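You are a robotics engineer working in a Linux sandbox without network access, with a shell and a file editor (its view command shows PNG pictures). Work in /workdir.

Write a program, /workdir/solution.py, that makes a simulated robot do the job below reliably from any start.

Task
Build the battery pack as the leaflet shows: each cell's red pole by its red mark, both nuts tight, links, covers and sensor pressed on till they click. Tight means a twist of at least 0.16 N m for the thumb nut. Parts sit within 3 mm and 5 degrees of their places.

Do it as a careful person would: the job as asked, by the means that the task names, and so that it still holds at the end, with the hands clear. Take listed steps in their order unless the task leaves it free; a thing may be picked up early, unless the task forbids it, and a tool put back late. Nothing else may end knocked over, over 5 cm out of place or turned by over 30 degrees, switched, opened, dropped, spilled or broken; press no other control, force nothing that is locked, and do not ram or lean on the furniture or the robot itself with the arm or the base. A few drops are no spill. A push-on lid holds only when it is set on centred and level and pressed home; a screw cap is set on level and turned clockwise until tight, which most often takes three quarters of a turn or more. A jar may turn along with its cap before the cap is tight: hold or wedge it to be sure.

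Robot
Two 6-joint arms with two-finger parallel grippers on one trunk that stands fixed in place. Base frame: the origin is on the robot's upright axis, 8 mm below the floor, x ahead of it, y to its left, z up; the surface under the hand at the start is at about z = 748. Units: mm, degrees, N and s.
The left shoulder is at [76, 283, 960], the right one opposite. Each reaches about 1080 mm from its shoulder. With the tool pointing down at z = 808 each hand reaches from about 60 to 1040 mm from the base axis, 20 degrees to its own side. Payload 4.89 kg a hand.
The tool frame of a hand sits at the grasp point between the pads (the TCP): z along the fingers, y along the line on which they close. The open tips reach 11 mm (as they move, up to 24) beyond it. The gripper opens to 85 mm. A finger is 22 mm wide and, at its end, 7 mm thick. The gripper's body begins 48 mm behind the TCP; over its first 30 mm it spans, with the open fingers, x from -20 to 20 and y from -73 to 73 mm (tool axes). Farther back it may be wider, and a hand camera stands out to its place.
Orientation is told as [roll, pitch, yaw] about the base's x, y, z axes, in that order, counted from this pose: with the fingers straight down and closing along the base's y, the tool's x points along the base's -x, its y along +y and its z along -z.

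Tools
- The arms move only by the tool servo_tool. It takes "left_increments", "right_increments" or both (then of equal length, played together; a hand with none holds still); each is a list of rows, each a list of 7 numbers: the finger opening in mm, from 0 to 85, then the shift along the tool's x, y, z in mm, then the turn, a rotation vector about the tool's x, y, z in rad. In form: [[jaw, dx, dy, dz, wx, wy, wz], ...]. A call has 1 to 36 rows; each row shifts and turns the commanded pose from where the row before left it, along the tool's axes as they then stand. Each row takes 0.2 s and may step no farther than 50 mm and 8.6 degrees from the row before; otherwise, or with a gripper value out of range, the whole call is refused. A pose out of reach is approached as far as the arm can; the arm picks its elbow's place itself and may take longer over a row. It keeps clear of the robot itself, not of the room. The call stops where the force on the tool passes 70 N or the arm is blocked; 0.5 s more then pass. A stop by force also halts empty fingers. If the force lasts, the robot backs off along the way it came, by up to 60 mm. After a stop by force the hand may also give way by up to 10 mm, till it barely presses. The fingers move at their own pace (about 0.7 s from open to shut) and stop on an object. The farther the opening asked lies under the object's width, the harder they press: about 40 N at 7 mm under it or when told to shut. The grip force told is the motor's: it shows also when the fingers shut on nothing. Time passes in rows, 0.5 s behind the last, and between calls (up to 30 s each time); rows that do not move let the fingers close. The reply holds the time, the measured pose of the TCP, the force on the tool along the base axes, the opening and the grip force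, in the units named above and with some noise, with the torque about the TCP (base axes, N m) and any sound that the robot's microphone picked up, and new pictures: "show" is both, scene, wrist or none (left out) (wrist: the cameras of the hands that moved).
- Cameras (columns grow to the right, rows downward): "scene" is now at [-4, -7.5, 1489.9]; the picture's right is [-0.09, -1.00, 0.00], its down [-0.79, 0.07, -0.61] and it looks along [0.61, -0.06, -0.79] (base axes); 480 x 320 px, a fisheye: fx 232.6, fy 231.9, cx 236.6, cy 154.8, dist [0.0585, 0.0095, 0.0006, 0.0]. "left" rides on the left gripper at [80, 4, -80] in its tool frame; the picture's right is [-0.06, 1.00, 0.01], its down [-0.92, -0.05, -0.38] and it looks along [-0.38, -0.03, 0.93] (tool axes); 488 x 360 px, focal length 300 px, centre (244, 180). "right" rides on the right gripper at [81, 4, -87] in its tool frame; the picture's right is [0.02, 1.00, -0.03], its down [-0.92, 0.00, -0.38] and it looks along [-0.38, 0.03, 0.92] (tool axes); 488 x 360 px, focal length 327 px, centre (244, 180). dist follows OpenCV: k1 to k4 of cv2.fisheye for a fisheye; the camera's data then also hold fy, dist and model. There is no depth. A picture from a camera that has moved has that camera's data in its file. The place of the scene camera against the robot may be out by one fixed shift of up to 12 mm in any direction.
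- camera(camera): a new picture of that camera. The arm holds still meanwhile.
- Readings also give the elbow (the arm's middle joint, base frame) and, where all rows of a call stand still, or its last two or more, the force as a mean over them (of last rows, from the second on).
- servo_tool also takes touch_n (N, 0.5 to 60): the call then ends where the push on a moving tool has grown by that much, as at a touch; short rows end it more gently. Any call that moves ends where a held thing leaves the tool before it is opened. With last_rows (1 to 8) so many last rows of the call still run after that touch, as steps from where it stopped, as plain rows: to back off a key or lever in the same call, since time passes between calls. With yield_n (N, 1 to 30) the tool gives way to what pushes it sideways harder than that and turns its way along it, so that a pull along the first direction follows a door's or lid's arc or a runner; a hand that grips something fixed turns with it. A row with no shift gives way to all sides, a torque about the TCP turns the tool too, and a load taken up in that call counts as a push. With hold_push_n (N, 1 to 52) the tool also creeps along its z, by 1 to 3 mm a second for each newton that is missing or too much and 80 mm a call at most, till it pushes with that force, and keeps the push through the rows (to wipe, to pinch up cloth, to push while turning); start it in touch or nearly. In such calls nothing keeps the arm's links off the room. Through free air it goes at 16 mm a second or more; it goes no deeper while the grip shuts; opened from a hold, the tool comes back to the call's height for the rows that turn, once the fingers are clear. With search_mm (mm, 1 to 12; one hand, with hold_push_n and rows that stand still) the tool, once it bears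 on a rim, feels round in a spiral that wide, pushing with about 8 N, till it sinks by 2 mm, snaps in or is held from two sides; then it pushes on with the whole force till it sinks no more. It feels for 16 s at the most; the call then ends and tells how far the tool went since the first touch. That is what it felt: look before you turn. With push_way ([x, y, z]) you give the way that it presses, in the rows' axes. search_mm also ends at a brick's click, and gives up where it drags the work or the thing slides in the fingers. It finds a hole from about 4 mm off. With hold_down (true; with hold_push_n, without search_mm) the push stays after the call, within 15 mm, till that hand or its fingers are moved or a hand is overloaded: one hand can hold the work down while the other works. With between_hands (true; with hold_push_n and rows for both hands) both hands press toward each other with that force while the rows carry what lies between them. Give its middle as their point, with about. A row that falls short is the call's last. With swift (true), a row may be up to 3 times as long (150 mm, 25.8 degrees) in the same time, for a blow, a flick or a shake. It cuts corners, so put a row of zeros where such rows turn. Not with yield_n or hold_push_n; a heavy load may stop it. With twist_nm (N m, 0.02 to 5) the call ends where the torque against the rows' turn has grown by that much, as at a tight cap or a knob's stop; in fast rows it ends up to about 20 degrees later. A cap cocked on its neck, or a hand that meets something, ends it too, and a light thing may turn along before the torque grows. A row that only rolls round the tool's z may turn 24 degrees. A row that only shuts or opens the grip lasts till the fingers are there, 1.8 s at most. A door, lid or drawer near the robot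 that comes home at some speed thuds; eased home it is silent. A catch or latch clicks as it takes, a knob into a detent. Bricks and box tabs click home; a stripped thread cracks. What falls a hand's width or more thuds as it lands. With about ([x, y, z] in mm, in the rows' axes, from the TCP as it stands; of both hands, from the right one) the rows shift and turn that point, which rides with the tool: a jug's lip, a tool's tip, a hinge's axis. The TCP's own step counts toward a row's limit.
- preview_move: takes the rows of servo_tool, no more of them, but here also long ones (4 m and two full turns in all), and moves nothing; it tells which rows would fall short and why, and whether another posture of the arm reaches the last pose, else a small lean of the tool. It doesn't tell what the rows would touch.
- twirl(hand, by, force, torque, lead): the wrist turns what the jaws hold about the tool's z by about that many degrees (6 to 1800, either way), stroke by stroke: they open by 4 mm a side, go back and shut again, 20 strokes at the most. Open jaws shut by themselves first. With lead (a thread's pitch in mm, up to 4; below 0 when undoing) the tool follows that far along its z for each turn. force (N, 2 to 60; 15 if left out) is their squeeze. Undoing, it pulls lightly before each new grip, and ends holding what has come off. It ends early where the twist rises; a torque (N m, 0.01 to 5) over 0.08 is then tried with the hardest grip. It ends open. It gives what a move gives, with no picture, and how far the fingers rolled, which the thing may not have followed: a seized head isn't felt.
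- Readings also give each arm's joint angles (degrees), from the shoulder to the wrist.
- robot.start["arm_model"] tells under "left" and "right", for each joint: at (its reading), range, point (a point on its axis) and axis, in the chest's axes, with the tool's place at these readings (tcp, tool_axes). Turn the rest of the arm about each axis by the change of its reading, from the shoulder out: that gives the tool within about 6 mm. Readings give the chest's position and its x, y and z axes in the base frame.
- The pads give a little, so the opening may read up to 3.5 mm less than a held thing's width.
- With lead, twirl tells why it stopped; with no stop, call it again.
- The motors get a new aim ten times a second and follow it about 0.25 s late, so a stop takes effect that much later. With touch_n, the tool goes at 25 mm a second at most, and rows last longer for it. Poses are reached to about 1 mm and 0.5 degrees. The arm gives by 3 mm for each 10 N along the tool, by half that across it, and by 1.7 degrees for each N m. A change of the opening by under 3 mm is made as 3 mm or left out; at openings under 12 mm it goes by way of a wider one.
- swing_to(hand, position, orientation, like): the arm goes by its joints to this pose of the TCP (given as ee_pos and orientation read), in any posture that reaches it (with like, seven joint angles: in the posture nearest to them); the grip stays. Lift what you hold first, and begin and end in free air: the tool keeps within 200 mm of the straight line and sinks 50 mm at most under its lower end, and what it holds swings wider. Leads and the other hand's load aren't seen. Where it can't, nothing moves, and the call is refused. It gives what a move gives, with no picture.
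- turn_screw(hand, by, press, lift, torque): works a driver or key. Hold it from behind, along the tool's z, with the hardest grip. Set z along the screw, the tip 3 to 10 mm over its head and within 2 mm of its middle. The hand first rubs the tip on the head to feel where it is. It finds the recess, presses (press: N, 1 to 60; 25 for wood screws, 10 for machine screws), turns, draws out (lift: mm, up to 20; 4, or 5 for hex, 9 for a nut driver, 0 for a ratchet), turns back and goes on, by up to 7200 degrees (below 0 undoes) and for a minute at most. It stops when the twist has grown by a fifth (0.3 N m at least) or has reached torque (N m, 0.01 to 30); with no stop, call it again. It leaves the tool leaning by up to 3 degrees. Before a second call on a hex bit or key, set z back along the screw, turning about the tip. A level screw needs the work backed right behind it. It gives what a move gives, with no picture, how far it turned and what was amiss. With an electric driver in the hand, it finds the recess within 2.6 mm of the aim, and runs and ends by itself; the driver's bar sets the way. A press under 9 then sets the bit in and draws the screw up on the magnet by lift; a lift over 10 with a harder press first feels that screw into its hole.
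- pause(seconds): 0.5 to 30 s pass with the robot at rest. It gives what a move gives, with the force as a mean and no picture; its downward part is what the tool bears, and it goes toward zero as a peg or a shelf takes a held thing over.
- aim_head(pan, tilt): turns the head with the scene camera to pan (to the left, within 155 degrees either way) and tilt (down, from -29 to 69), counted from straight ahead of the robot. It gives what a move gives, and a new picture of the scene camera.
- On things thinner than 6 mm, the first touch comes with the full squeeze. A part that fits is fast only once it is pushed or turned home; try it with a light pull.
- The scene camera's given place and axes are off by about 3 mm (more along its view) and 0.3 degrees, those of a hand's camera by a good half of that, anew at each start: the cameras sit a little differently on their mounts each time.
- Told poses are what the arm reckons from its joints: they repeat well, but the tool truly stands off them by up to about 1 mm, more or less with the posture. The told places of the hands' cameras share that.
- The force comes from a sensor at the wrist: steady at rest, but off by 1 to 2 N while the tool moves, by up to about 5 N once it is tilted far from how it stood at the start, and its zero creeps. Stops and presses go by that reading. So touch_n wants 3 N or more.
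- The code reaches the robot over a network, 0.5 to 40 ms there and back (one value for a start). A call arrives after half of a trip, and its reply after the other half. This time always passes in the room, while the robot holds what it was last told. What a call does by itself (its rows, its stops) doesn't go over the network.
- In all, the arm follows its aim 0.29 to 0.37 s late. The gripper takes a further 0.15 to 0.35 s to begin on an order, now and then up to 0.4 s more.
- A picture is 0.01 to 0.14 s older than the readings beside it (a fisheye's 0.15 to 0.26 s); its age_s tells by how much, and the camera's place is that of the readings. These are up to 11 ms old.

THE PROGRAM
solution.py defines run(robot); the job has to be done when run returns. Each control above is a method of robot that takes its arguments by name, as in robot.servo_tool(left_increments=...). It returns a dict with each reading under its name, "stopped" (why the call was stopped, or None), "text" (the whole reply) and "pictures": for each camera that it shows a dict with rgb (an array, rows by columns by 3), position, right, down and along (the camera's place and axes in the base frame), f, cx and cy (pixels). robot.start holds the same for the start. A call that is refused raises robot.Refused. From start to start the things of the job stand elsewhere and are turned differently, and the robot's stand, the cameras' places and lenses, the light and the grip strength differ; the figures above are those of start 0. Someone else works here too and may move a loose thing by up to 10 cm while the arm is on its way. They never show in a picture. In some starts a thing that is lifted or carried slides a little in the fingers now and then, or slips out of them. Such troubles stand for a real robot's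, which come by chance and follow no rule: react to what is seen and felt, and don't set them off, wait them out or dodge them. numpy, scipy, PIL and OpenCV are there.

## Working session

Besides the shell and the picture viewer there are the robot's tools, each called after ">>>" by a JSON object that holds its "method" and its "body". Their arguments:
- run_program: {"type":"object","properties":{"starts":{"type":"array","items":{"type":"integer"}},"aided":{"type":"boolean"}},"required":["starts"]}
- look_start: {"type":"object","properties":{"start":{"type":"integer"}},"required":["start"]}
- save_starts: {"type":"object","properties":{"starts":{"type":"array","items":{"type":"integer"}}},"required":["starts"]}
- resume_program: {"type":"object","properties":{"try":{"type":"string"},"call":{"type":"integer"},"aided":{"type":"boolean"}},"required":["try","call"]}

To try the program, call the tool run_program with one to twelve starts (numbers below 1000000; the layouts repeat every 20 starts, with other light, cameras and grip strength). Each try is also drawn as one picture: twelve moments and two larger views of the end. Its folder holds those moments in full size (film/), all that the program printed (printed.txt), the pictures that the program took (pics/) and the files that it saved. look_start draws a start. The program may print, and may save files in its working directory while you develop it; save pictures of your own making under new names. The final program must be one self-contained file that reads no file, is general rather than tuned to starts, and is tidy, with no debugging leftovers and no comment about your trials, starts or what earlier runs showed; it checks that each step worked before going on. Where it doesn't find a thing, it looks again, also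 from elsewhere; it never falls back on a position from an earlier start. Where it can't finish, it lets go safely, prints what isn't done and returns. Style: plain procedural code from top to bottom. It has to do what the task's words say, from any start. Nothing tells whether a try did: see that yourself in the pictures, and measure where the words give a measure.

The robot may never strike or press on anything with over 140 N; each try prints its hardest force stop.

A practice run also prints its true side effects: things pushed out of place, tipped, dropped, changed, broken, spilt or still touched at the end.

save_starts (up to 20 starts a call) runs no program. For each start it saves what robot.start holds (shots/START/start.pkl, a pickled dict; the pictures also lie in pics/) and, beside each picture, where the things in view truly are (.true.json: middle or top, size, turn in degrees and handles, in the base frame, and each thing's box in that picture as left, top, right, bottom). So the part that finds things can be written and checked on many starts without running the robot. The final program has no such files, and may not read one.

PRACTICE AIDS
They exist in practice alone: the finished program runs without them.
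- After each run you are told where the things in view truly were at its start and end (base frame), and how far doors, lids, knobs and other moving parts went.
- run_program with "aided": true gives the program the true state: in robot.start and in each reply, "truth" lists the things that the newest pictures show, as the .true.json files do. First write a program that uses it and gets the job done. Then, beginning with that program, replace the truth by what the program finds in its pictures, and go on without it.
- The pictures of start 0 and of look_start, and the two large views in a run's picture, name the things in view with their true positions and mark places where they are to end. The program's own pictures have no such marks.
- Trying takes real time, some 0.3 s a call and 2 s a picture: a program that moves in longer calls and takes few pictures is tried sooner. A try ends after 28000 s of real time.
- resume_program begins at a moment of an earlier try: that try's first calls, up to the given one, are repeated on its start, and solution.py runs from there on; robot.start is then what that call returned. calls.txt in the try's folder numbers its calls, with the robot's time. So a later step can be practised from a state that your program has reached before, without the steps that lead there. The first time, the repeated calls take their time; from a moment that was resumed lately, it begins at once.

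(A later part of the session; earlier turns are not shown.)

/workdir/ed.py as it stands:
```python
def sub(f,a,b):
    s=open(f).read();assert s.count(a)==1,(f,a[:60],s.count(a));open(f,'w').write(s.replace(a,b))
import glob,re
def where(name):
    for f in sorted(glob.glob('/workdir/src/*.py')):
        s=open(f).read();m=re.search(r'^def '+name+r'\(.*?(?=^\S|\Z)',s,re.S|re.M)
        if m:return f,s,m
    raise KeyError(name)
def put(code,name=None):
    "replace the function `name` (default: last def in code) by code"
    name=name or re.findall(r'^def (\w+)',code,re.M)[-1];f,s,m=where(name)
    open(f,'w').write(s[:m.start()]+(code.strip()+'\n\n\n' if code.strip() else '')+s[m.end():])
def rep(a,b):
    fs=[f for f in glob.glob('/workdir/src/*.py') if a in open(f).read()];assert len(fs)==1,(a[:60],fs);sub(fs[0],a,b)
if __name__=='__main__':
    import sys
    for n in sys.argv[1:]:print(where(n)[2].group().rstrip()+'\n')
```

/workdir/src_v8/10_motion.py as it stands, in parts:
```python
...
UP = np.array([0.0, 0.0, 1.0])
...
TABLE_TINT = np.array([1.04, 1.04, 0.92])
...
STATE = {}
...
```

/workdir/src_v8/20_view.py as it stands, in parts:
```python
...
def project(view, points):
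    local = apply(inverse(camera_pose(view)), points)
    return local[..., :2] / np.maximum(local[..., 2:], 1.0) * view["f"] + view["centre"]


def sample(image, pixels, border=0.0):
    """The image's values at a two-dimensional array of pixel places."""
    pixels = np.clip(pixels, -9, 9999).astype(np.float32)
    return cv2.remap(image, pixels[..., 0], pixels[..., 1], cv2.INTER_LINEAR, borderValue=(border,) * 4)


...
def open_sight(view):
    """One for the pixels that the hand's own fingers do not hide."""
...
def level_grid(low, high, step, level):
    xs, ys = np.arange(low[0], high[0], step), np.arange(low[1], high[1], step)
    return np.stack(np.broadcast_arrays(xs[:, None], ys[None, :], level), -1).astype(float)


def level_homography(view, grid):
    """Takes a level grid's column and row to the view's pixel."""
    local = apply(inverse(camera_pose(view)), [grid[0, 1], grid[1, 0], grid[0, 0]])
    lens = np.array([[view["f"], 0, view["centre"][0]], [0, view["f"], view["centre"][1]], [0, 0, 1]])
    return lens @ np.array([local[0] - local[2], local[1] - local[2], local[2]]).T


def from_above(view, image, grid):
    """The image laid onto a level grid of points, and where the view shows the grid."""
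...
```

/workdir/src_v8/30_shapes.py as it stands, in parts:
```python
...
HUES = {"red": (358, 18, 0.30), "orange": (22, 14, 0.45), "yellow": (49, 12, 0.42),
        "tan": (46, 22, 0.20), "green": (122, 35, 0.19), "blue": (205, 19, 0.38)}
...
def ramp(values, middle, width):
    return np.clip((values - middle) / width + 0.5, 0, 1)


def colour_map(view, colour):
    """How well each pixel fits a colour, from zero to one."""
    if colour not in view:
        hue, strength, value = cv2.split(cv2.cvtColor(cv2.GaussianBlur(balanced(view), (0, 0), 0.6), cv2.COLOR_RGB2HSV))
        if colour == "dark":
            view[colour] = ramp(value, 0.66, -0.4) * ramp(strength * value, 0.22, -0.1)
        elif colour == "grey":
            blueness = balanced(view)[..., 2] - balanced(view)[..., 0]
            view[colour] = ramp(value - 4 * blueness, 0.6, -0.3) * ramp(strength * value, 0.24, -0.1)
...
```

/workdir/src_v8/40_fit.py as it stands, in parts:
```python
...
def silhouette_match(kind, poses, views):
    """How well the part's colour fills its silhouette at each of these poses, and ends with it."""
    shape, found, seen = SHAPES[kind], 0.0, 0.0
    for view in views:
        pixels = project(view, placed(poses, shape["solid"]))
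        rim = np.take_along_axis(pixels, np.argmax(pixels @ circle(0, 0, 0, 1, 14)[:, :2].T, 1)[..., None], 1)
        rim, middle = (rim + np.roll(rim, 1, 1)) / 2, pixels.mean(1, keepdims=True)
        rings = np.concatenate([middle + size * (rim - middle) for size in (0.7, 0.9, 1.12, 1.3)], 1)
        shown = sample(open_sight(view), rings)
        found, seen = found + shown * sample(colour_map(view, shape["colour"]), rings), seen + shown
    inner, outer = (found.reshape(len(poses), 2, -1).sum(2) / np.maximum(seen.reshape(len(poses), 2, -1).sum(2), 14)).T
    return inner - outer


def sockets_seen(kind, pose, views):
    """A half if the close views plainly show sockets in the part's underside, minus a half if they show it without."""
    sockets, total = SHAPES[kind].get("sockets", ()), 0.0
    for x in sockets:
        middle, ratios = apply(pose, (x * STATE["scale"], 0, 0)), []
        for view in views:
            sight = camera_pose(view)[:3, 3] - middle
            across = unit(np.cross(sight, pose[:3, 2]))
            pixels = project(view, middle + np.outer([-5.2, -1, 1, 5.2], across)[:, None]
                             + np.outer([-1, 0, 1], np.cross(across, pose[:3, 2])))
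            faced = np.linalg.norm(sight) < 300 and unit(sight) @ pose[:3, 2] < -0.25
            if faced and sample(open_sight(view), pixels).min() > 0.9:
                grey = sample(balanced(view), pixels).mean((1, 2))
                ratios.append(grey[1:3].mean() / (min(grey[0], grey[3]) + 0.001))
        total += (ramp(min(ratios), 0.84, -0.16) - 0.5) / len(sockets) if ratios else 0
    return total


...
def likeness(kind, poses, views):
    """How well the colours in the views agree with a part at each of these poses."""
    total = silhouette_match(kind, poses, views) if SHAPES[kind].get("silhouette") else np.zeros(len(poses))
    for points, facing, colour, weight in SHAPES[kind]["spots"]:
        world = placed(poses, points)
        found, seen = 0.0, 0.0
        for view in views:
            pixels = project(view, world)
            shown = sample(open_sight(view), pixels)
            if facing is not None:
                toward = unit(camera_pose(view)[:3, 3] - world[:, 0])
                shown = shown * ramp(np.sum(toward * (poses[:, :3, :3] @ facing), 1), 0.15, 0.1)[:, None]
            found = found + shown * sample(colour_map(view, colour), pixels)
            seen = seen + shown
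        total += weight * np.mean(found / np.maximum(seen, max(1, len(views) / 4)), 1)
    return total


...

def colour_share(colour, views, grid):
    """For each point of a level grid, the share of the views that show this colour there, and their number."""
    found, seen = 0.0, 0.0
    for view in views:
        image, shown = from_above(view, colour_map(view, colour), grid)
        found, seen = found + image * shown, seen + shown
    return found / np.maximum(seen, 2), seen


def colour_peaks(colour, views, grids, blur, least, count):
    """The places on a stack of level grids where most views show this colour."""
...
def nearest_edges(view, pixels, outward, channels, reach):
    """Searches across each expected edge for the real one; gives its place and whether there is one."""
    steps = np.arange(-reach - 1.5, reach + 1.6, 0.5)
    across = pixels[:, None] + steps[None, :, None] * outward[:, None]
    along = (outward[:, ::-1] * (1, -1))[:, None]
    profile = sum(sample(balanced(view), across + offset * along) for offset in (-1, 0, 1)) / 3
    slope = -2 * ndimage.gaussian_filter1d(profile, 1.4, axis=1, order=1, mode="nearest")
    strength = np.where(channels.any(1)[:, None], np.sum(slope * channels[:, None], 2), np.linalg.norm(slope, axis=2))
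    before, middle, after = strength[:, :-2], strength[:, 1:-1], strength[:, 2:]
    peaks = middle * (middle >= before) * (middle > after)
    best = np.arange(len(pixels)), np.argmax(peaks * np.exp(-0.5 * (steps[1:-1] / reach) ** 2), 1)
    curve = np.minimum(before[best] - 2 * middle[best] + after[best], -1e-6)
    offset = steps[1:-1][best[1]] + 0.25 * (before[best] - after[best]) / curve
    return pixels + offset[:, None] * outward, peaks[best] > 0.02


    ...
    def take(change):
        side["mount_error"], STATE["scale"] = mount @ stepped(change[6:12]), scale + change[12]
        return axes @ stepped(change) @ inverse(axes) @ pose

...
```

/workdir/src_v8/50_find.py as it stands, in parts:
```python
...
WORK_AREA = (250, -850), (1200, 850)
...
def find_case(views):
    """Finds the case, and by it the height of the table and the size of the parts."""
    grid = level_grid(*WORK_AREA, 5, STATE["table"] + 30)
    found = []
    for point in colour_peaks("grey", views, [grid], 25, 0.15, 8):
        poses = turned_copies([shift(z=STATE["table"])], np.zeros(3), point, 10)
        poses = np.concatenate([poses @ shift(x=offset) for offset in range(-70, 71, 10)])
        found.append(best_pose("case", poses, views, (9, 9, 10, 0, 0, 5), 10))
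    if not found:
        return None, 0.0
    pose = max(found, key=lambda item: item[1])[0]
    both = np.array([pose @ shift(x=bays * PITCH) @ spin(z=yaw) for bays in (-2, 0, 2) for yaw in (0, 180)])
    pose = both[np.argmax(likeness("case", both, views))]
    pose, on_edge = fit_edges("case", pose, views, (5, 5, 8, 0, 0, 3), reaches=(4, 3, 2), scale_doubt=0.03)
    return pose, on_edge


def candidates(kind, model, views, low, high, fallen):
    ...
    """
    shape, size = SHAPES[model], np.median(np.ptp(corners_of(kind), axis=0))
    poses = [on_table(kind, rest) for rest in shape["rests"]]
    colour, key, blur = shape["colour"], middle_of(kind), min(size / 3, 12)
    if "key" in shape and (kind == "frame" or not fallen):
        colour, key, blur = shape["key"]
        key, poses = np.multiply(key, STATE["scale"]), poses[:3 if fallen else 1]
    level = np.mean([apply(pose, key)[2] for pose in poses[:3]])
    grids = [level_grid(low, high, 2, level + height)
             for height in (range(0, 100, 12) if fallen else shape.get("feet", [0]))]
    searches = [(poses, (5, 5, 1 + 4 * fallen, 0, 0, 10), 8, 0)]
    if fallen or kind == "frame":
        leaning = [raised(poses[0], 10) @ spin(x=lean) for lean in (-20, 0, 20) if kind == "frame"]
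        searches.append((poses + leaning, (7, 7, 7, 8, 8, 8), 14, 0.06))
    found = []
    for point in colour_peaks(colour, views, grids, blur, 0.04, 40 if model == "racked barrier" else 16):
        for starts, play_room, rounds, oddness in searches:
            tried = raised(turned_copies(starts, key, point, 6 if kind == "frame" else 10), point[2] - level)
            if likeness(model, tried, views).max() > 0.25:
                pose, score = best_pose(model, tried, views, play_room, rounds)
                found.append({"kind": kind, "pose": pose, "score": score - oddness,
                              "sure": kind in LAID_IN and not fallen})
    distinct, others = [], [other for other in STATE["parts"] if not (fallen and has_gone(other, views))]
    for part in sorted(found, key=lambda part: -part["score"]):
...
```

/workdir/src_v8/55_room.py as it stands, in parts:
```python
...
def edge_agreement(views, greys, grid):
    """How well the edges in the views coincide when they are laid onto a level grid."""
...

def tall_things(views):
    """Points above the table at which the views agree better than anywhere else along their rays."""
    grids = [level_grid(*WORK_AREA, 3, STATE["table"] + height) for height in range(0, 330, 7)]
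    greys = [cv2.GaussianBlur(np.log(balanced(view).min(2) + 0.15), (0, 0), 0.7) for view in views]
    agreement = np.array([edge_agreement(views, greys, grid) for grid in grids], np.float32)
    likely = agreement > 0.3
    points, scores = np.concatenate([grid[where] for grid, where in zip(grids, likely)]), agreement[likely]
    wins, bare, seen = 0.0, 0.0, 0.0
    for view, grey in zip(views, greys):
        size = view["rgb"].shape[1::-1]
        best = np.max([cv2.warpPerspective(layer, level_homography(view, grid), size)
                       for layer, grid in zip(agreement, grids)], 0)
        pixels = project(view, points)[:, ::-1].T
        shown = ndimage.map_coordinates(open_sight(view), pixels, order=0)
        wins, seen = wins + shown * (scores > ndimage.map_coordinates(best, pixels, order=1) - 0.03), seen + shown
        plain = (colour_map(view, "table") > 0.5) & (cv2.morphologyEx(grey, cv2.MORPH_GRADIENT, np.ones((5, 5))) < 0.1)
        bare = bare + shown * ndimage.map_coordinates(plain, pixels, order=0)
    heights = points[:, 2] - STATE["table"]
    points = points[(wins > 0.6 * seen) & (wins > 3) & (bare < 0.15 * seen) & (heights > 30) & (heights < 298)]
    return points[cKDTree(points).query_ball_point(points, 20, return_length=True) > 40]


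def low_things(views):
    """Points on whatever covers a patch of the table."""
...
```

>>> {"method": "run_program", "body": {"starts": [1000,1001,1002,1003,1005,1010,1012,1013,1014,1015]}}

```text
start 1000: the program did not end by itself; ended at 101 s after 24 calls; force stops 0; side effects: none; picture: runs/044_start1000/film.png
truly, at the start (base frame, mm): prismatic cell middle [713.0, 130.0, 793.0], turned -71.0 degrees; prismatic cell middle [473.0, 89.0, 793.0], turned -116.0 degrees; prismatic cell middle [702.0, 271.0, 793.0], turned 66.0 degrees; prismatic cell middle [607.0, 364.0, 793.0], turned 93.0 degrees; heat barrier middle [773.0, 305.0, 783.0], turned -86.0 degrees; heat barrier middle [776.0, 261.0, 783.0], turned -86.0 degrees; heat barrier middle [779.0, 217.0, 783.0], turned -86.0 degrees; top frame middle [581.0, -174.0, 751.0], turned -105.0 degrees; thumb nut middle [679.0, -181.0, 755.0], turned -115.0 degrees; thumb nut middle [782.0, -239.0, 755.0], turned 26.0 degrees; cell link middle [771.0, -99.0, 755.0], turned -91.0 degrees; cell link middle [834.0, -200.0, 755.0], turned 140.0 degrees; cell link middle [911.0, -336.0, 755.0], turned 111.0 degrees; pole cover middle [807.0, -370.0, 756.0], turned 135.0 degrees; temperature sensor middle [868.0, -28.0, 754.0], turned -58.0 degrees; paper towel roll middle [638.0, -437.0, 863.0], turned -131.0 degrees
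truly, at the end (base frame, mm): prismatic cell middle [713.0, 130.0, 793.0], turned -71.0 degrees; prismatic cell middle [473.0, 89.0, 793.0], turned -116.0 degrees; prismatic cell middle [702.0, 271.0, 793.0], turned 66.0 degrees; prismatic cell middle [607.0, 364.0, 793.0], turned 93.0 degrees; heat barrier middle [773.0, 305.0, 783.0], turned -86.0 degrees; heat barrier middle [776.0, 261.0, 783.0], turned -86.0 degrees; heat barrier middle [779.0, 217.0, 783.0], turned -86.0 degrees; top frame middle [581.0, -174.0, 751.0], turned -105.0 degrees; thumb nut middle [679.0, -181.0, 755.0], turned -115.0 degrees; thumb nut middle [782.0, -239.0, 755.0], turned 26.0 degrees; cell link middle [771.0, -99.0, 755.0], turned -91.0 degrees; cell link middle [834.0, -200.0, 755.0], turned 140.0 degrees; cell link middle [911.0, -336.0, 755.0], turned 111.0 degrees; pole cover middle [807.0, -370.0, 756.0], turned 135.0 degrees; pole cover middle [848.0, -436.0, 756.0], turned 73.0 degrees; temperature sensor middle [868.0, -28.0, 754.0], turned -58.0 degrees

start 1001: the program ran to its end; ended at 1843 s after 482 calls; force stops 0; side effects: none; picture: runs/044_start1001/film.png
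truly, at the start (base frame, mm): prismatic cell middle [495.0, 101.0, 773.0], turned 120.0 degrees; prismatic cell middle [640.0, 245.0, 773.0], turned -154.0 degrees; prismatic cell middle [574.0, 218.0, 773.0], turned 62.0 degrees; prismatic cell middle [719.0, 415.0, 773.0], turned 102.0 degrees; heat barrier middle [733.0, 331.0, 764.0], turned -86.0 degrees; heat barrier middle [736.0, 291.0, 764.0], turned -86.0 degrees; heat barrier middle [738.0, 247.0, 764.0], turned -86.0 degrees; top frame middle [565.0, -300.0, 733.0], turned -78.0 degrees; thumb nut middle [755.0, -153.0, 737.0], turned -56.0 degrees; thumb nut middle [719.0, -288.0, 737.0], turned 11.0 degrees; cell link middle [814.0, -352.0, 737.0], turned -131.0 degrees; cell link middle [869.0, -129.0, 737.0], turned -56.0 degrees; cell link middle [824.0, -273.0, 737.0], turned -45.0 degrees; pole cover middle [733.0, -74.0, 738.0], turned -62.0 degrees; pole cover middle [734.0, -196.0, 738.0], turned -57.0 degrees; temperature sensor middle [765.0, 41.0, 736.0], turned -179.0 degrees
truly, at the end (base frame, mm): prismatic cell middle [646.0, 50.0, 777.0], turned -86.0 degrees; prismatic cell middle [648.0, 20.0, 777.0], turned 93.0 degrees; prismatic cell middle [650.0, -10.0, 777.0], turned -86.0 degrees; prismatic cell middle [652.0, -40.0, 777.0], turned 94.0 degrees; heat barrier middle [650.0, -26.0, 770.0], turned -86.0 degrees; heat barrier middle [648.0, 4.0, 770.0], turned -86.0 degrees; heat barrier middle [646.0, 34.0, 770.0], turned -86.0 degrees; top frame middle [649.0, 5.0, 808.0], turned -86.0 degrees; thumb nut middle [644.0, 80.0, 818.0], turned 123.0 degrees; thumb nut middle [654.0, -71.0, 818.0], turned 5.0 degrees; cell link middle [634.0, 4.0, 819.0], turned 94.0 degrees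; cell link middle [662.0, 36.0, 819.0], turned 94.0 degrees; cell link middle [666.0, -24.0, 819.0], turned 94.0 degrees; pole cover middle [631.0, 49.0, 821.0], turned -177.0 degrees; pole cover middle [637.0, -41.0, 821.0], turned -175.0 degrees; temperature sensor middle [664.0, 6.0, 819.0], turned 165.0 degrees
the pack is built

start 1002: the program ran to its end; ended at 2331 s after 570 calls; force stops 0; side effects: none; picture: runs/044_start1002/film.png
truly, at the start (base frame, mm): prismatic cell middle [470.0, 86.0, 793.0], turned 96.0 degrees; prismatic cell middle [455.0, 162.0, 793.0], turned -132.0 degrees; prismatic cell middle [589.0, 333.0, 793.0], turned 134.0 degrees; prismatic cell middle [447.0, 352.0, 793.0], turned 125.0 degrees; heat barrier middle [710.0, 328.0, 783.0], turned -84.0 degrees; heat barrier middle [715.0, 283.0, 783.0], turned -84.0 degrees; heat barrier middle [720.0, 239.0, 783.0], turned -84.0 degrees; top frame middle [512.0, -173.0, 750.0], turned -96.0 degrees; thumb nut middle [729.0, -128.0, 755.0], turned -123.0 degrees; thumb nut middle [708.0, -274.0, 755.0], turned -5.0 degrees; cell link middle [839.0, -163.0, 754.0], turned 174.0 degrees; cell link middle [843.0, -288.0, 754.0], turned 2.0 degrees; cell link middle [860.0, -349.0, 754.0], turned 78.0 degrees; pole cover middle [752.0, -288.0, 755.0], turned -78.0 degrees; pole cover middle [810.0, -447.0, 755.0], turned -15.0 degrees; temperature sensor middle [764.0, 57.0, 753.0], turned 6.0 degrees
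truly, at the end (base frame, mm): prismatic cell middle [635.0, 43.0, 797.0], turned -84.0 degrees; prismatic cell middle [641.0, -21.0, 797.0], turned -84.0 degrees; prismatic cell middle [639.0, 11.0, 797.0], turned 96.0 degrees; prismatic cell middle [644.0, -53.0, 797.0], turned 96.0 degrees; top frame middle [639.0, -5.0, 830.0], turned -84.0 degrees; thumb nut middle [632.0, 75.0, 841.0], turned 175.0 degrees; thumb nut middle [648.0, -86.0, 841.0], turned -105.0 degrees; cell link middle [652.0, 29.0, 842.0], turned -84.0 degrees; cell link middle [659.0, -35.0, 842.0], turned -85.0 degrees; cell link middle [623.0, -6.0, 842.0], turned 96.0 degrees; pole cover middle [619.0, 41.0, 844.0], turned -147.0 degrees; pole cover middle [628.0, -54.0, 844.0], turned -131.0 degrees; temperature sensor middle [655.0, -3.0, 842.0], turned 163.0 degrees
frame: the fingers stand 42.9 mm apart, which does not fit the part
the pack is built

start 1003: the program ran to its end; ended at 2013 s after 497 calls; force stops 0; side effects: none; picture: runs/044_start1003/film.png
truly, at the start (base frame, mm): prismatic cell middle [476.0, 239.0, 783.0], turned -113.0 degrees; prismatic cell middle [544.0, 334.0, 783.0], turned -29.0 degrees; prismatic cell middle [430.0, 351.0, 783.0], turned 39.0 degrees; prismatic cell middle [520.0, 463.0, 783.0], turned -114.0 degrees; heat barrier middle [650.0, 440.0, 774.0], turned -86.0 degrees; heat barrier middle [653.0, 396.0, 774.0], turned -86.0 degrees; heat barrier middle [657.0, 353.0, 774.0], turned -86.0 degrees; top frame middle [488.0, -120.0, 742.0], turned -71.0 degrees; thumb nut middle [677.0, -55.0, 746.0], turned 144.0 degrees; thumb nut middle [822.0, -126.0, 746.0], turned -26.0 degrees; cell link middle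 [776.0, 52.0, 746.0], turned -94.0 degrees; cell link middle [753.0, -92.0, 746.0], turned -159.0 degrees; cell link middle [665.0, -134.0, 746.0], turned -166.0 degrees; pole cover middle [750.0, -174.0, 747.0], turned -163.0 degrees; pole cover middle [797.0, -228.0, 747.0], turned 28.0 degrees; temperature sensor middle [624.0, -28.0, 745.0], turned -96.0 degrees
truly, at the end (base frame, mm): prismatic cell middle [566.0, 156.0, 787.0], turned -86.0 degrees; prismatic cell middle [570.0, 95.0, 787.0], turned -86.0 degrees; prismatic cell middle [567.0, 126.0, 787.0], turned 94.0 degrees; prismatic cell middle [573.0, 64.0, 787.0], turned 94.0 degrees; heat barrier middle [572.0, 79.0, 780.0], turned -86.0 degrees; heat barrier middle [569.0, 110.0, 780.0], turned -86.0 degrees; heat barrier middle [566.0, 140.0, 780.0], turned -86.0 degrees; top frame middle [569.0, 110.0, 819.0], turned -86.0 degrees; thumb nut middle [563.0, 187.0, 829.0], turned 94.0 degrees; thumb nut middle [575.0, 32.0, 829.0], turned 83.0 degrees; cell link middle [582.0, 142.0, 831.0], turned 94.0 degrees; cell link middle [554.0, 109.0, 831.0], turned 94.0 degrees; cell link middle [587.0, 80.0, 831.0], turned 94.0 degrees; pole cover middle [550.0, 155.0, 832.0], turned 157.0 degrees; pole cover middle [557.0, 63.0, 832.0], turned -150.0 degrees; temperature sensor middle [584.0, 111.0, 831.0], turned 32.0 degrees
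the pack is built

start 1005: the program ran to its end; ended at 1920 s after 483 calls; force stops 1, the hardest at 70 N; side effects: none; picture: runs/044_start1005/film.png
truly, at the start (base frame, mm): prismatic cell middle [701.0, 141.0, 774.0], turned 110.0 degrees; prismatic cell middle [531.0, 391.0, 774.0], turned -114.0 degrees; prismatic cell middle [527.0, 314.0, 774.0], turned 58.0 degrees; prismatic cell middle [572.0, 459.0, 774.0], turned -153.0 degrees; heat barrier middle [696.0, 374.0, 765.0], turned -86.0 degrees; heat barrier middle [699.0, 331.0, 765.0], turned -86.0 degrees; heat barrier middle [702.0, 288.0, 765.0], turned -86.0 degrees; top frame middle [501.0, -127.0, 733.0], turned -66.0 degrees; thumb nut middle [601.0, -129.0, 738.0], turned -45.0 degrees; thumb nut middle [799.0, -245.0, 738.0], turned -153.0 degrees; cell link middle [766.0, -71.0, 737.0], turned 74.0 degrees; cell link middle [832.0, -97.0, 737.0], turned -110.0 degrees; cell link middle [743.0, -182.0, 737.0], turned -76.0 degrees; pole cover middle [727.0, -129.0, 738.0], turned 166.0 degrees; pole cover middle [762.0, -272.0, 738.0], turned -149.0 degrees; temperature sensor middle [794.0, -9.0, 736.0], turned -99.0 degrees
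truly, at the end (base frame, mm): prismatic cell middle [609.0, 91.0, 778.0], turned -86.0 degrees; prismatic cell middle [612.0, 60.0, 778.0], turned 95.0 degrees; prismatic cell middle [614.0, 30.0, 778.0], turned -86.0 degrees; prismatic cell middle [616.0, -1.0, 778.0], turned 95.0 degrees; heat barrier middle [615.0, 14.0, 771.0], turned -86.0 degrees; heat barrier middle [613.0, 45.0, 771.0], turned -86.0 degrees; heat barrier middle [611.0, 75.0, 771.0], turned -86.0 degrees; top frame middle [613.0, 45.0, 810.0], turned -86.0 degrees; thumb nut middle [607.0, 122.0, 820.0], turned 153.0 degrees; thumb nut middle [618.0, -32.0, 820.0], turned -3.0 degrees; cell link middle [626.0, 77.0, 821.0], turned -86.0 degrees; cell link middle [630.0, 16.0, 821.0], turned -86.0 degrees; cell link middle [597.0, 44.0, 821.0], turned 94.0 degrees; pole cover middle [594.0, 90.0, 823.0], turned -176.0 degrees; pole cover middle [601.0, -2.0, 823.0], turned -176.0 degrees; temperature sensor middle [628.0, 46.0, 821.0], turned 138.0 degrees
frame: the fingers stand 41.3 mm apart, which does not fit the part
the pack is built

start 1010: the program ran to its end; ended at 2032 s after 511 calls; force stops 0; side effects: none; picture: runs/044_start1010/film.png
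truly, at the start (base frame, mm): prismatic cell middle [617.0, 77.0, 786.0], turned -84.0 degrees; prismatic cell middle [619.0, 162.0, 786.0], turned -23.0 degrees; prismatic cell middle [555.0, 213.0, 786.0], turned 18.0 degrees; prismatic cell middle [638.0, 345.0, 786.0], turned -126.0 degrees; heat barrier middle [814.0, 316.0, 777.0], turned -87.0 degrees; heat barrier middle [817.0, 273.0, 777.0], turned -87.0 degrees; heat barrier middle [820.0, 231.0, 777.0], turned -87.0 degrees; top frame middle [618.0, -224.0, 746.0], turned -73.0 degrees; thumb nut middle [733.0, -178.0, 750.0], turned -11.0 degrees; thumb nut middle [826.0, -158.0, 750.0], turned -99.0 degrees; cell link middle [918.0, -94.0, 750.0], turned 97.0 degrees; cell link middle [846.0, -200.0, 750.0], turned 21.0 degrees; cell link middle [930.0, -417.0, 750.0], turned -131.0 degrees; pole cover middle [818.0, -331.0, 750.0], turned -100.0 degrees; pole cover middle [762.0, -431.0, 750.0], turned 162.0 degrees; temperature sensor middle [837.0, -6.0, 749.0], turned 67.0 degrees
truly, at the end (base frame, mm): prismatic cell middle [727.0, 33.0, 790.0], turned -86.0 degrees; prismatic cell middle [731.0, -27.0, 790.0], turned -87.0 degrees; prismatic cell middle [729.0, 3.0, 790.0], turned 94.0 degrees; prismatic cell middle [732.0, -57.0, 790.0], turned 94.0 degrees; top frame middle [730.0, -12.0, 822.0], turned -86.0 degrees; thumb nut middle [725.0, 64.0, 832.0], turned -167.0 degrees; thumb nut middle [734.0, -89.0, 832.0], turned -90.0 degrees; cell link middle [743.0, 20.0, 833.0], turned -86.0 degrees; cell link middle [747.0, -41.0, 833.0], turned 94.0 degrees; cell link middle [715.0, -12.0, 833.0], turned 93.0 degrees; pole cover middle [712.0, 33.0, 834.0], turned -150.0 degrees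; pole cover middle [718.0, -58.0, 834.0], turned 94.0 degrees; temperature sensor middle [745.0, -11.0, 833.0], turned 124.0 degrees
nut: it is not where it was
the pack is built

start 1012: the program ran to its end; ended at 2064 s after 514 calls; force stops 0; side effects: none; picture: runs/044_start1012/film.png
truly, at the start (base frame, mm): prismatic cell middle [528.0, 127.0, 777.0], turned 93.0 degrees; prismatic cell middle [739.0, 138.0, 777.0], turned -29.0 degrees; prismatic cell middle [574.0, 210.0, 777.0], turned -152.0 degrees; prismatic cell middle [769.0, 381.0, 777.0], turned 72.0 degrees; heat barrier middle [817.0, 266.0, 767.0], turned -88.0 degrees; heat barrier middle [818.0, 221.0, 767.0], turned -88.0 degrees; heat barrier middle [820.0, 176.0, 767.0], turned -88.0 degrees; top frame middle [625.0, -285.0, 734.0], turned -63.0 degrees; thumb nut middle [938.0, -337.0, 738.0], turned 104.0 degrees; thumb nut middle [880.0, -223.0, 738.0], turned 105.0 degrees; cell link middle [913.0, -177.0, 738.0], turned 67.0 degrees; cell link middle [888.0, -304.0, 738.0], turned 79.0 degrees; cell link middle [817.0, -175.0, 738.0], turned 141.0 degrees; pole cover middle [882.0, -350.0, 739.0], turned 164.0 degrees; pole cover middle [738.0, -246.0, 741.0], turned -65.0 degrees; temperature sensor middle [807.0, -96.0, 737.0], turned -70.0 degrees
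truly, at the end (base frame, mm): prismatic cell middle [723.0, -78.0, 781.0], turned -88.0 degrees; prismatic cell middle [721.0, -14.0, 781.0], turned -88.0 degrees; prismatic cell middle [722.0, -46.0, 781.0], turned 92.0 degrees; prismatic cell middle [724.0, -110.0, 781.0], turned 92.0 degrees; heat barrier middle [724.0, -94.0, 773.0], turned -88.0 degrees; heat barrier middle [722.0, -62.0, 773.0], turned -88.0 degrees; heat barrier middle [722.0, -30.0, 773.0], turned -88.0 degrees; top frame middle [723.0, -62.0, 814.0], turned -88.0 degrees; thumb nut middle [726.0, -143.0, 825.0], turned -138.0 degrees; thumb nut middle [720.0, 19.0, 825.0], turned 20.0 degrees; cell link middle [740.0, -93.0, 826.0], turned -88.0 degrees; cell link middle [707.0, -62.0, 826.0], turned 92.0 degrees; cell link middle [738.0, -29.0, 826.0], turned -88.0 degrees; pole cover middle [705.0, -14.0, 827.0], turned -153.0 degrees; pole cover middle [709.0, -110.0, 827.0], turned -57.0 degrees; temperature sensor middle [739.0, -61.0, 826.0], turned 9.0 degrees
link: it has slipped out of the fingers
the pack is built

start 1013: the program ran to its end; ended at 1951 s after 482 calls; force stops 0; side effects: none; picture: runs/044_start1013/film.png
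truly, at the start (base frame, mm): prismatic cell middle [641.0, 166.0, 780.0], turned -21.0 degrees; prismatic cell middle [855.0, 46.0, 780.0], turned 101.0 degrees; prismatic cell middle [615.0, 287.0, 780.0], turned -102.0 degrees; prismatic cell middle [666.0, 349.0, 780.0], turned 7.0 degrees; heat barrier middle [800.0, 289.0, 771.0], turned -92.0 degrees; heat barrier middle [799.0, 245.0, 771.0], turned -92.0 degrees; heat barrier middle [797.0, 200.0, 771.0], turned -92.0 degrees; top frame middle [576.0, -227.0, 738.0], turned -95.0 degrees; thumb nut middle [690.0, -191.0, 742.0], turned 113.0 degrees; thumb nut middle [795.0, -315.0, 742.0], turned -93.0 degrees; cell link middle [838.0, -214.0, 742.0], turned -42.0 degrees; cell link middle [790.0, -223.0, 742.0], turned -94.0 degrees; cell link middle [650.0, -474.0, 742.0], turned -29.0 degrees; pole cover middle [723.0, -298.0, 743.0], turned -86.0 degrees; pole cover middle [682.0, -411.0, 743.0], turned -105.0 degrees; pack case middle [685.0, -32.0, 780.0], turned -92.0 degrees
truly, at the end (base frame, mm): prismatic cell middle [684.0, -48.0, 784.0], turned -92.0 degrees; prismatic cell middle [685.0, 16.0, 784.0], turned -92.0 degrees; prismatic cell middle [685.0, -16.0, 784.0], turned 88.0 degrees; prismatic cell middle [682.0, -80.0, 784.0], turned 88.0 degrees; heat barrier middle [682.0, -64.0, 776.0], turned -92.0 degrees; heat barrier middle [684.0, -32.0, 776.0], turned -92.0 degrees; heat barrier middle [684.0, -1.0, 776.0], turned -92.0 degrees; top frame middle [685.0, -33.0, 817.0], turned -92.0 degrees; thumb nut middle [687.0, 48.0, 828.0], turned 25.0 degrees; thumb nut middle [681.0, -113.0, 828.0], turned -110.0 degrees; cell link middle [699.0, -65.0, 829.0], turned 88.0 degrees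; cell link middle [701.0, -1.0, 829.0], turned -91.0 degrees; cell link middle [669.0, -32.0, 829.0], turned 88.0 degrees; pole cover middle [670.0, 15.0, 831.0], turned 178.0 degrees; pole cover middle [667.0, -80.0, 831.0], turned 151.0 degrees; temperature sensor middle [700.0, -33.0, 829.0], turned 151.0 degrees
link: it is not where it was
the pack is built

start 1014: the program ran to its end; ended at 2054 s after 520 calls; force stops 0; side effects: none; picture: runs/044_start1014/film.png
truly, at the start (base frame, mm): prismatic cell middle [489.0, -64.0, 790.0], turned -49.0 degrees; prismatic cell middle [560.0, 42.0, 790.0], turned 173.0 degrees; prismatic cell middle [538.0, 197.0, 790.0], turned 110.0 degrees; prismatic cell middle [471.0, 242.0, 790.0], turned -161.0 degrees; heat barrier middle [766.0, 172.0, 780.0], turned -97.0 degrees; heat barrier middle [761.0, 131.0, 780.0], turned -97.0 degrees; heat barrier middle [756.0, 89.0, 780.0], turned -97.0 degrees; top frame middle [515.0, -360.0, 759.0], turned -135.0 degrees; thumb nut middle [747.0, -303.0, 754.0], turned 98.0 degrees; thumb nut middle [712.0, -393.0, 754.0], turned -108.0 degrees; cell link middle [686.0, -187.0, 755.0], turned -115.0 degrees; cell link middle [652.0, -420.0, 753.0], turned -115.0 degrees; cell link middle [572.0, -565.0, 753.0], turned -176.0 degrees; pole cover middle [672.0, -483.0, 754.0], turned -90.0 degrees; pole cover middle [654.0, -559.0, 754.0], turned 77.0 degrees; temperature sensor middle [705.0, -248.0, 752.0], turned -125.0 degrees
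truly, at the end (base frame, mm): prismatic cell middle [629.0, -90.0, 793.0], turned -97.0 degrees; prismatic cell middle [622.0, -149.0, 793.0], turned -97.0 degrees; prismatic cell middle [626.0, -119.0, 793.0], turned 83.0 degrees; prismatic cell middle [619.0, -178.0, 793.0], turned 83.0 degrees; heat barrier middle [620.0, -164.0, 786.0], turned -97.0 degrees; heat barrier middle [624.0, -134.0, 786.0], turned -97.0 degrees; heat barrier middle [628.0, -105.0, 786.0], turned -97.0 degrees; top frame middle [624.0, -134.0, 824.0], turned -97.0 degrees; thumb nut middle [633.0, -59.0, 834.0], turned 65.0 degrees; thumb nut middle [615.0, -209.0, 834.0], turned 175.0 degrees; cell link middle [643.0, -107.0, 835.0], turned -97.0 degrees; cell link middle [636.0, -166.0, 835.0], turned -97.0 degrees; cell link middle [610.0, -133.0, 835.0], turned 82.0 degrees; pole cover middle [615.0, -88.0, 837.0], turned 173.0 degrees; pole cover middle [604.0, -177.0, 837.0], turned 174.0 degrees; temperature sensor middle [639.0, -136.0, 835.0], turned -82.0 degrees
cell: it has slipped out of the fingers
frame: the fingers stand 34.4 mm apart, which does not fit the part
the pack is built

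start 1015: the program ran to its end; ended at 2077 s after 535 calls; force stops 0; side effects: none; picture: runs/044_start1015/film.png
truly, at the start (base frame, mm): prismatic cell middle [671.0, 59.0, 785.0], turned -50.0 degrees; prismatic cell middle [438.0, 61.0, 785.0], turned 127.0 degrees; prismatic cell middle [495.0, 166.0, 785.0], turned -175.0 degrees; prismatic cell middle [519.0, 295.0, 785.0], turned 57.0 degrees; heat barrier middle [779.0, 180.0, 775.0], turned -96.0 degrees; heat barrier middle [774.0, 135.0, 775.0], turned -96.0 degrees; heat barrier middle [770.0, 91.0, 775.0], turned -96.0 degrees; top frame middle [498.0, -285.0, 742.0], turned -101.0 degrees; thumb nut middle [794.0, -333.0, 747.0], turned 72.0 degrees; thumb nut middle [723.0, -255.0, 747.0], turned -117.0 degrees; cell link middle [736.0, -339.0, 746.0], turned 89.0 degrees; cell link middle [770.0, -409.0, 746.0], turned -16.0 degrees; cell link middle [582.0, -508.0, 746.0], turned -179.0 degrees; pole cover middle [595.0, -285.0, 747.0], turned -116.0 degrees; pole cover middle [693.0, -599.0, 747.0], turned 70.0 degrees; temperature sensor middle [711.0, -168.0, 745.0], turned -22.0 degrees
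truly, at the end (base frame, mm): prismatic cell middle [645.0, -83.0, 789.0], turned -96.0 degrees; prismatic cell middle [638.0, -147.0, 789.0], turned -96.0 degrees; prismatic cell middle [641.0, -115.0, 789.0], turned 84.0 degrees; prismatic cell middle [635.0, -178.0, 789.0], turned 84.0 degrees; heat barrier middle [636.0, -163.0, 781.0], turned -96.0 degrees; heat barrier middle [640.0, -131.0, 781.0], turned -96.0 degrees; heat barrier middle [644.0, -100.0, 781.0], turned -96.0 degrees; top frame middle [640.0, -131.0, 822.0], turned -96.0 degrees; thumb nut middle [632.0, -212.0, 833.0], turned -36.0 degrees; thumb nut middle [649.0, -51.0, 833.0], turned -70.0 degrees; cell link middle [659.0, -101.0, 834.0], turned 84.0 degrees; cell link middle [652.0, -164.0, 834.0], turned -96.0 degrees; cell link middle [624.0, -129.0, 834.0], turned 84.0 degrees; pole cover middle [629.0, -81.0, 836.0], turned -163.0 degrees; pole cover middle [619.0, -177.0, 836.0], turned 174.0 degrees; temperature sensor middle [656.0, -133.0, 834.0], turned -23.0 degrees
cell: it has slipped out of the fingers
the pack is built
```

```bash
cd /workdir && ls -la --time-style=full-iso runs/044_start1000 runs/044_start1001 runs/044_start1002 | cut -c24-; cat runs/044_start1000/printed.txt; tail -4 runs/044_start1000/calls.txt | cut -c1-250; sed -n 22,27p runs/044_start1001/calls.txt | cut -c1-200; ls runs/044_start1000/pics | tr '\n' ' '; free -m; cat /sys/fs/cgroup/memory.max /sys/fs/cgroup/memory.events /sys/fs/cgroup/memory.peak 2>/dev/null; dmesg 2>/dev/null | tail -5; nproc
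```

```text
ent    4096 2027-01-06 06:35:53.714835483 +0000 .
ent    4096 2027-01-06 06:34:28.562831891 +0000 ..
ent     493 1970-01-01 00:00:00.000000000 +0000 calls.txt
ent    4096 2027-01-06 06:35:53.426835471 +0000 film
ent 1648258 1970-01-01 00:00:00.000000000 +0000 film.png
ent    4096 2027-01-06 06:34:42.412573472 +0000 pics
ent       0 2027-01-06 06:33:50.754830297 +0000 printed.txt
ent  100849 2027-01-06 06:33:50.391851214 +0000 solution.py



ent    4096 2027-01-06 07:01:31.802900357 +0000 .
ent    4096 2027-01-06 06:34:28.562831891 +0000 ..
ent   11179 1970-01-01 00:00:00.000000000 +0000 calls.txt
ent    4096 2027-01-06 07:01:31.270900334 +0000 film
ent 1724116 1970-01-01 00:00:00.000000000 +0000 film.png
ent   16384 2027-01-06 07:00:52.870946321 +0000 pics
ent      18 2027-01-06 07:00:56.102898851 +0000 printed.txt
ent  100849 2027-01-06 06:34:27.562198071 +0000 solution.py



ent    4096 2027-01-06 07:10:41.030923522 +0000 .
ent    4096 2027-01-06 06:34:28.562831891 +0000 ..
ent   13309 1970-01-01 00:00:00.000000000 +0000 calls.txt
ent    4096 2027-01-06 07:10:40.970923520 +0000 film
ent 1789061 1970-01-01 00:00:00.000000000 +0000 film.png
ent   20480 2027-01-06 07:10:01.255362256 +0000 pics
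ent      86 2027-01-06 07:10:04.886921998 +0000 printed.txt
ent  100849 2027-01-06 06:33:50.972109149 +0000 solution.py
21 86.8 s servo_tool
22 92.4 s servo_tool
23 96.5 s servo_tool
24 101.1 s servo_tool
22 95.8 s servo_tool
23 96.6 s servo_tool
24 100.9 s servo_tool
25 104.7 s servo_tool
26 138.5 s servo_tool
27 146.5 s servo_tool
000_left.json 000_left.png 000_right.json 000_right.png 000_scene.json 000_scene.png 005_left.json 005_left.png 007_left.json 007_left.png 009_left.json 009_left.png 010_left.json 010_left.png 012_left.json 012_left.png 014_left.json 014_left.png 015_left.json 015_left.png 017_left.json 017_left.png 019_left.json 019_left.png 020_left.json 020_left.png 023_right.json 023_right.png 025_right.json 025_right.png 027_right.json 027_right.png 028_right.json 028_right.png 030_right.json 030_right.png 032_right.json 032_right.png 033_right.json 033_right.png 035_right.json 035_right.png 037_right.json 037_right.png 038_right.json 038_right.png                total        used        free      shared  buff/cache   available
Mem:            3983         376        3593          13         264        3606
Swap:              0           0           0
2
```

```bash
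cd /workdir && export OMP_NUM_THREADS=1 OPENBLAS_NUM_THREADS=1 && python - <<'E'
from ed import *
put('''
def balanced(view, pixels=None):
    """The picture, or its colours at some places, without the camera's colour cast; the table is about one bright."""
    image, gains = np.float32(view["rgb"]), np.float32(TABLE_TINT / STATE[view["hand"]]["table_colour"])
    return gains * (image if pixels is None else sample(image, pixels))
''')
put('''
def colour_fit(image, colour):
    """How well each pixel of a balanced picture fits a colour, from zero to one."""
    hue, strength, value = cv2.split(cv2.cvtColor(cv2.GaussianBlur(image, (0, 0), 0.6), cv2.COLOR_RGB2HSV))
    if colour == "dark":
        return ramp(value, 0.66, -0.4) * ramp(strength * value, 0.22, -0.1)
    if colour == "grey":
        blueness = image[..., 2] - image[..., 0]
        return ramp(value - 4 * blueness, 0.6, -0.3) * ramp(strength * value, 0.24, -0.1)
    if colour == "light":
        return ramp(value, 0.9, 0.8) * ramp(strength, 0.2, -0.15)
    if colour == "pale":
        blueness = cv2.GaussianBlur(image[..., 2] - image[..., 1], (0, 0), 1.0) / (value + 0.01)
        return ramp(blueness + 0.08 * value, 0, 0.07) * ramp(value, 0.75, 0.3) * ramp(strength, 0.25, -0.1)
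    if colour == "table":
        tint = cv2.GaussianBlur(image, (0, 0), 1.0) / np.float32(TABLE_TINT)
        even = ramp(cv2.morphologyEx(value, cv2.MORPH_TOPHAT, np.ones((15, 15))), 0.2, -0.1)
        return even * ramp(np.ptp(tint, axis=2) / (value + 0.01), 0.085, -0.04) * ramp(value, 0.6, 0.2)
    if colour == "black":
        around = cv2.morphologyEx(value, cv2.MORPH_CLOSE, np.ones((61, 61)))
        return ramp(value / (around + 0.001), 0.65, -0.4) * ramp(strength, 0.35, -0.15)
    if colour == "metal":
        shine = cv2.morphologyEx(np.log(value + 0.05), cv2.MORPH_GRADIENT, np.ones((7, 7)))
        return ramp(shine, 0.45, 0.4) * ramp(strength, 0.35, -0.15)
    if colour == "bright line":
        return ramp(cv2.morphologyEx(value, cv2.MORPH_TOPHAT, np.ones((9, 9))), 0.15, 0.3)
    middle, spread, least = HUES[colour]
    off = np.abs((hue - middle + 180) % 360 - 180)
    return ramp(off, spread + 1, -8) * ramp(strength, least, 0.12) * ramp(value, 0.2, 0.1)


def colour_map(view, colour):
    """How well each pixel of a view fits a colour, kept in one byte."""
    if colour not in view:
        view[colour] = np.uint8(255 * colour_fit(balanced(view), colour) + 0.5)
    return view[colour]


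def colour_at(view, colour, pixels):
    return sample(colour_map(view, colour), pixels) / np.float32(255)
''','colour_map')
rep('shown * sample(colour_map(view, shape["colour"]), rings)','shown * colour_at(view, shape["colour"], rings)')
rep('shown * sample(colour_map(view, colour), pixels)','shown * colour_at(view, colour, pixels)')
rep('grey = sample(balanced(view), pixels)','grey = balanced(view, pixels)')
rep('sum(sample(balanced(view), across + offset * along) for','sum(balanced(view, across + offset * along) for')
put('''
def colour_share(colour, views, grid):
    """For each point of a level grid, the share of the views that show this colour there, and their number."""
    found, seen = np.zeros((2, *grid.shape[:2]), np.float32)
    for view in views:
        image, shown = from_above(view, colour_map(view, colour), grid)
        found += image * shown
        seen += shown
    return found / 255 / np.maximum(seen, 2), seen
''')
put('''
def colour_peaks(colour, views, grid, heights, blur, least, count):
    """The places at these heights over a level grid where most views show this colour."""
    width, share = blur / (grid[1, 0, 0] - grid[0, 0, 0]), np.zeros((len(heights), *grid.shape[:2]), np.float32)
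    for index, height in enumerate(heights):
        layer = colour_share(colour, views, grid + height * UP)[0]
        share[index] = cv2.GaussianBlur(layer, (0, 0), width) - cv2.GaussianBlur(layer, (0, 0), 3 * width)
    peaks = np.nonzero((share == ndimage.maximum_filter(share, int(3 * width) + 2)) & (share > least))
    places = grid[peaks[1:]] + np.outer(np.take(heights, peaks[0]), UP)
    return places[np.argsort(-share[peaks])[:count]]
''')
rep('colour_peaks("grey", views, [grid], 25','colour_peaks("grey", views, grid, [0], 25')
rep('''    grids = [level_grid(low, high, 2, level + height)
             for height in (range(0, 100, 12) if fallen else shape.get("feet", [0]))]
''','''    grid, heights = level_grid(low, high, 2, level), range(0, 100, 12) if fallen else shape.get("feet", [0])
''')
rep('colour_peaks(colour, views, grids, blur, 0.04','colour_peaks(colour, views, grid, heights, blur, 0.04')
put('''
def tall_things(views):
    """Points above the table at which the views agree better than anywhere else along their rays."""
    grid = level_grid(*WORK_AREA, 3, STATE["table"])
    greys = [cv2.GaussianBlur(np.log(balanced(view).min(2) + 0.15), (0, 0), 0.7) for view in views]
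    layers = {height: edge_agreement(views, greys, grid + height * UP) for height in range(0, 330, 7)}
    points = np.concatenate([grid[layer > 0.3] + height * UP for height, layer in layers.items()])
    scores = np.concatenate([layer[layer > 0.3] for layer in layers.values()])
    wins, bare, seen = 0.0, 0.0, 0.0
    for view, grey in zip(views, greys):
        best = np.zeros_like(grey)
        for height, layer in layers.items():
            mapping = level_homography(view, grid[:2, :2] + height * UP)
            best = np.maximum(best, cv2.warpPerspective(layer, mapping, grey.shape[::-1]))
        pixels = project(view, points)[:, ::-1].T
        shown = ndimage.map_coordinates(open_sight(view), pixels, order=0)
        wins, seen = wins + shown * (scores > ndimage.map_coordinates(best, pixels, order=1) - 0.03), seen + shown
        plain = (colour_map(view, "table") > 127) & (cv2.morphologyEx(grey, cv2.MORPH_GRADIENT, np.ones((5, 5))) < 0.1)
        bare = bare + shown * ndimage.map_coordinates(plain, pixels, order=0)
    heights = points[:, 2] - STATE["table"]
    points = points[(wins > 0.6 * seen) & (wins > 3) & (bare < 0.15 * seen) & (heights > 30) & (heights < 298)]
    return points[cKDTree(points).query_ball_point(points, 20, return_length=True) > 40]
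''')
E
grep -n "balanced\|colour_map" src/*.py | cut -c1-150; python t35.py 120
```

```text
src/20_view.py:56:def balanced(view, pixels=None):
src/30_shapes.py:21:    """How well each pixel of a balanced picture fits a colour, from zero to one."""
src/30_shapes.py:50:def colour_map(view, colour):
src/30_shapes.py:53:        view[colour] = np.uint8(255 * colour_fit(balanced(view), colour) + 0.5)
src/30_shapes.py:58:    return sample(colour_map(view, colour), pixels) / np.float32(255)
src/40_fit.py:37:                grey = balanced(view, pixels).mean((1, 2))
src/40_fit.py:86:        image, shown = from_above(view, colour_map(view, colour), grid)
src/40_fit.py:150:    profile = sum(balanced(view, across + offset * along) for offset in (-1, 0, 1)) / 3
src/55_room.py:25:    greys = [cv2.GaussianBlur(np.log(balanced(view).min(2) + 0.15), (0, 0), 0.7) for view in views]
src/55_room.py:38:        plain = (colour_map(view, "table") > 127) & (cv2.morphologyEx(grey, cv2.MORPH_GRADIENT, np.ones((5, 5))) < 0.1)
imports anon 38 peak anon 39
find_case  anon 77 peak anon 84 3s
tall_things  anon 147 peak anon 209 7s
low_things  anon 147 peak anon 148 0s
new_parts cell anon 147 peak anon 148 6s
new_parts barrier anon 147 peak anon 148 11s
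new_parts frame anon 152 peak anon 152 12s
new_parts link anon 153 peak anon 153 4s
new_parts nut anon 163 peak anon 163 2s
new_parts holder anon 163 peak anon 163 5s
new_parts sensor anon 169 peak anon 169 6s
new_parts red cover anon 169 peak anon 170 4s
new_parts black cover anon 165 peak anon 171 7s
stock anon 169 peak anon 169
new_parts frame anon 207 peak anon 240 26s
new_parts cell anon 213 peak anon 214 10s
```

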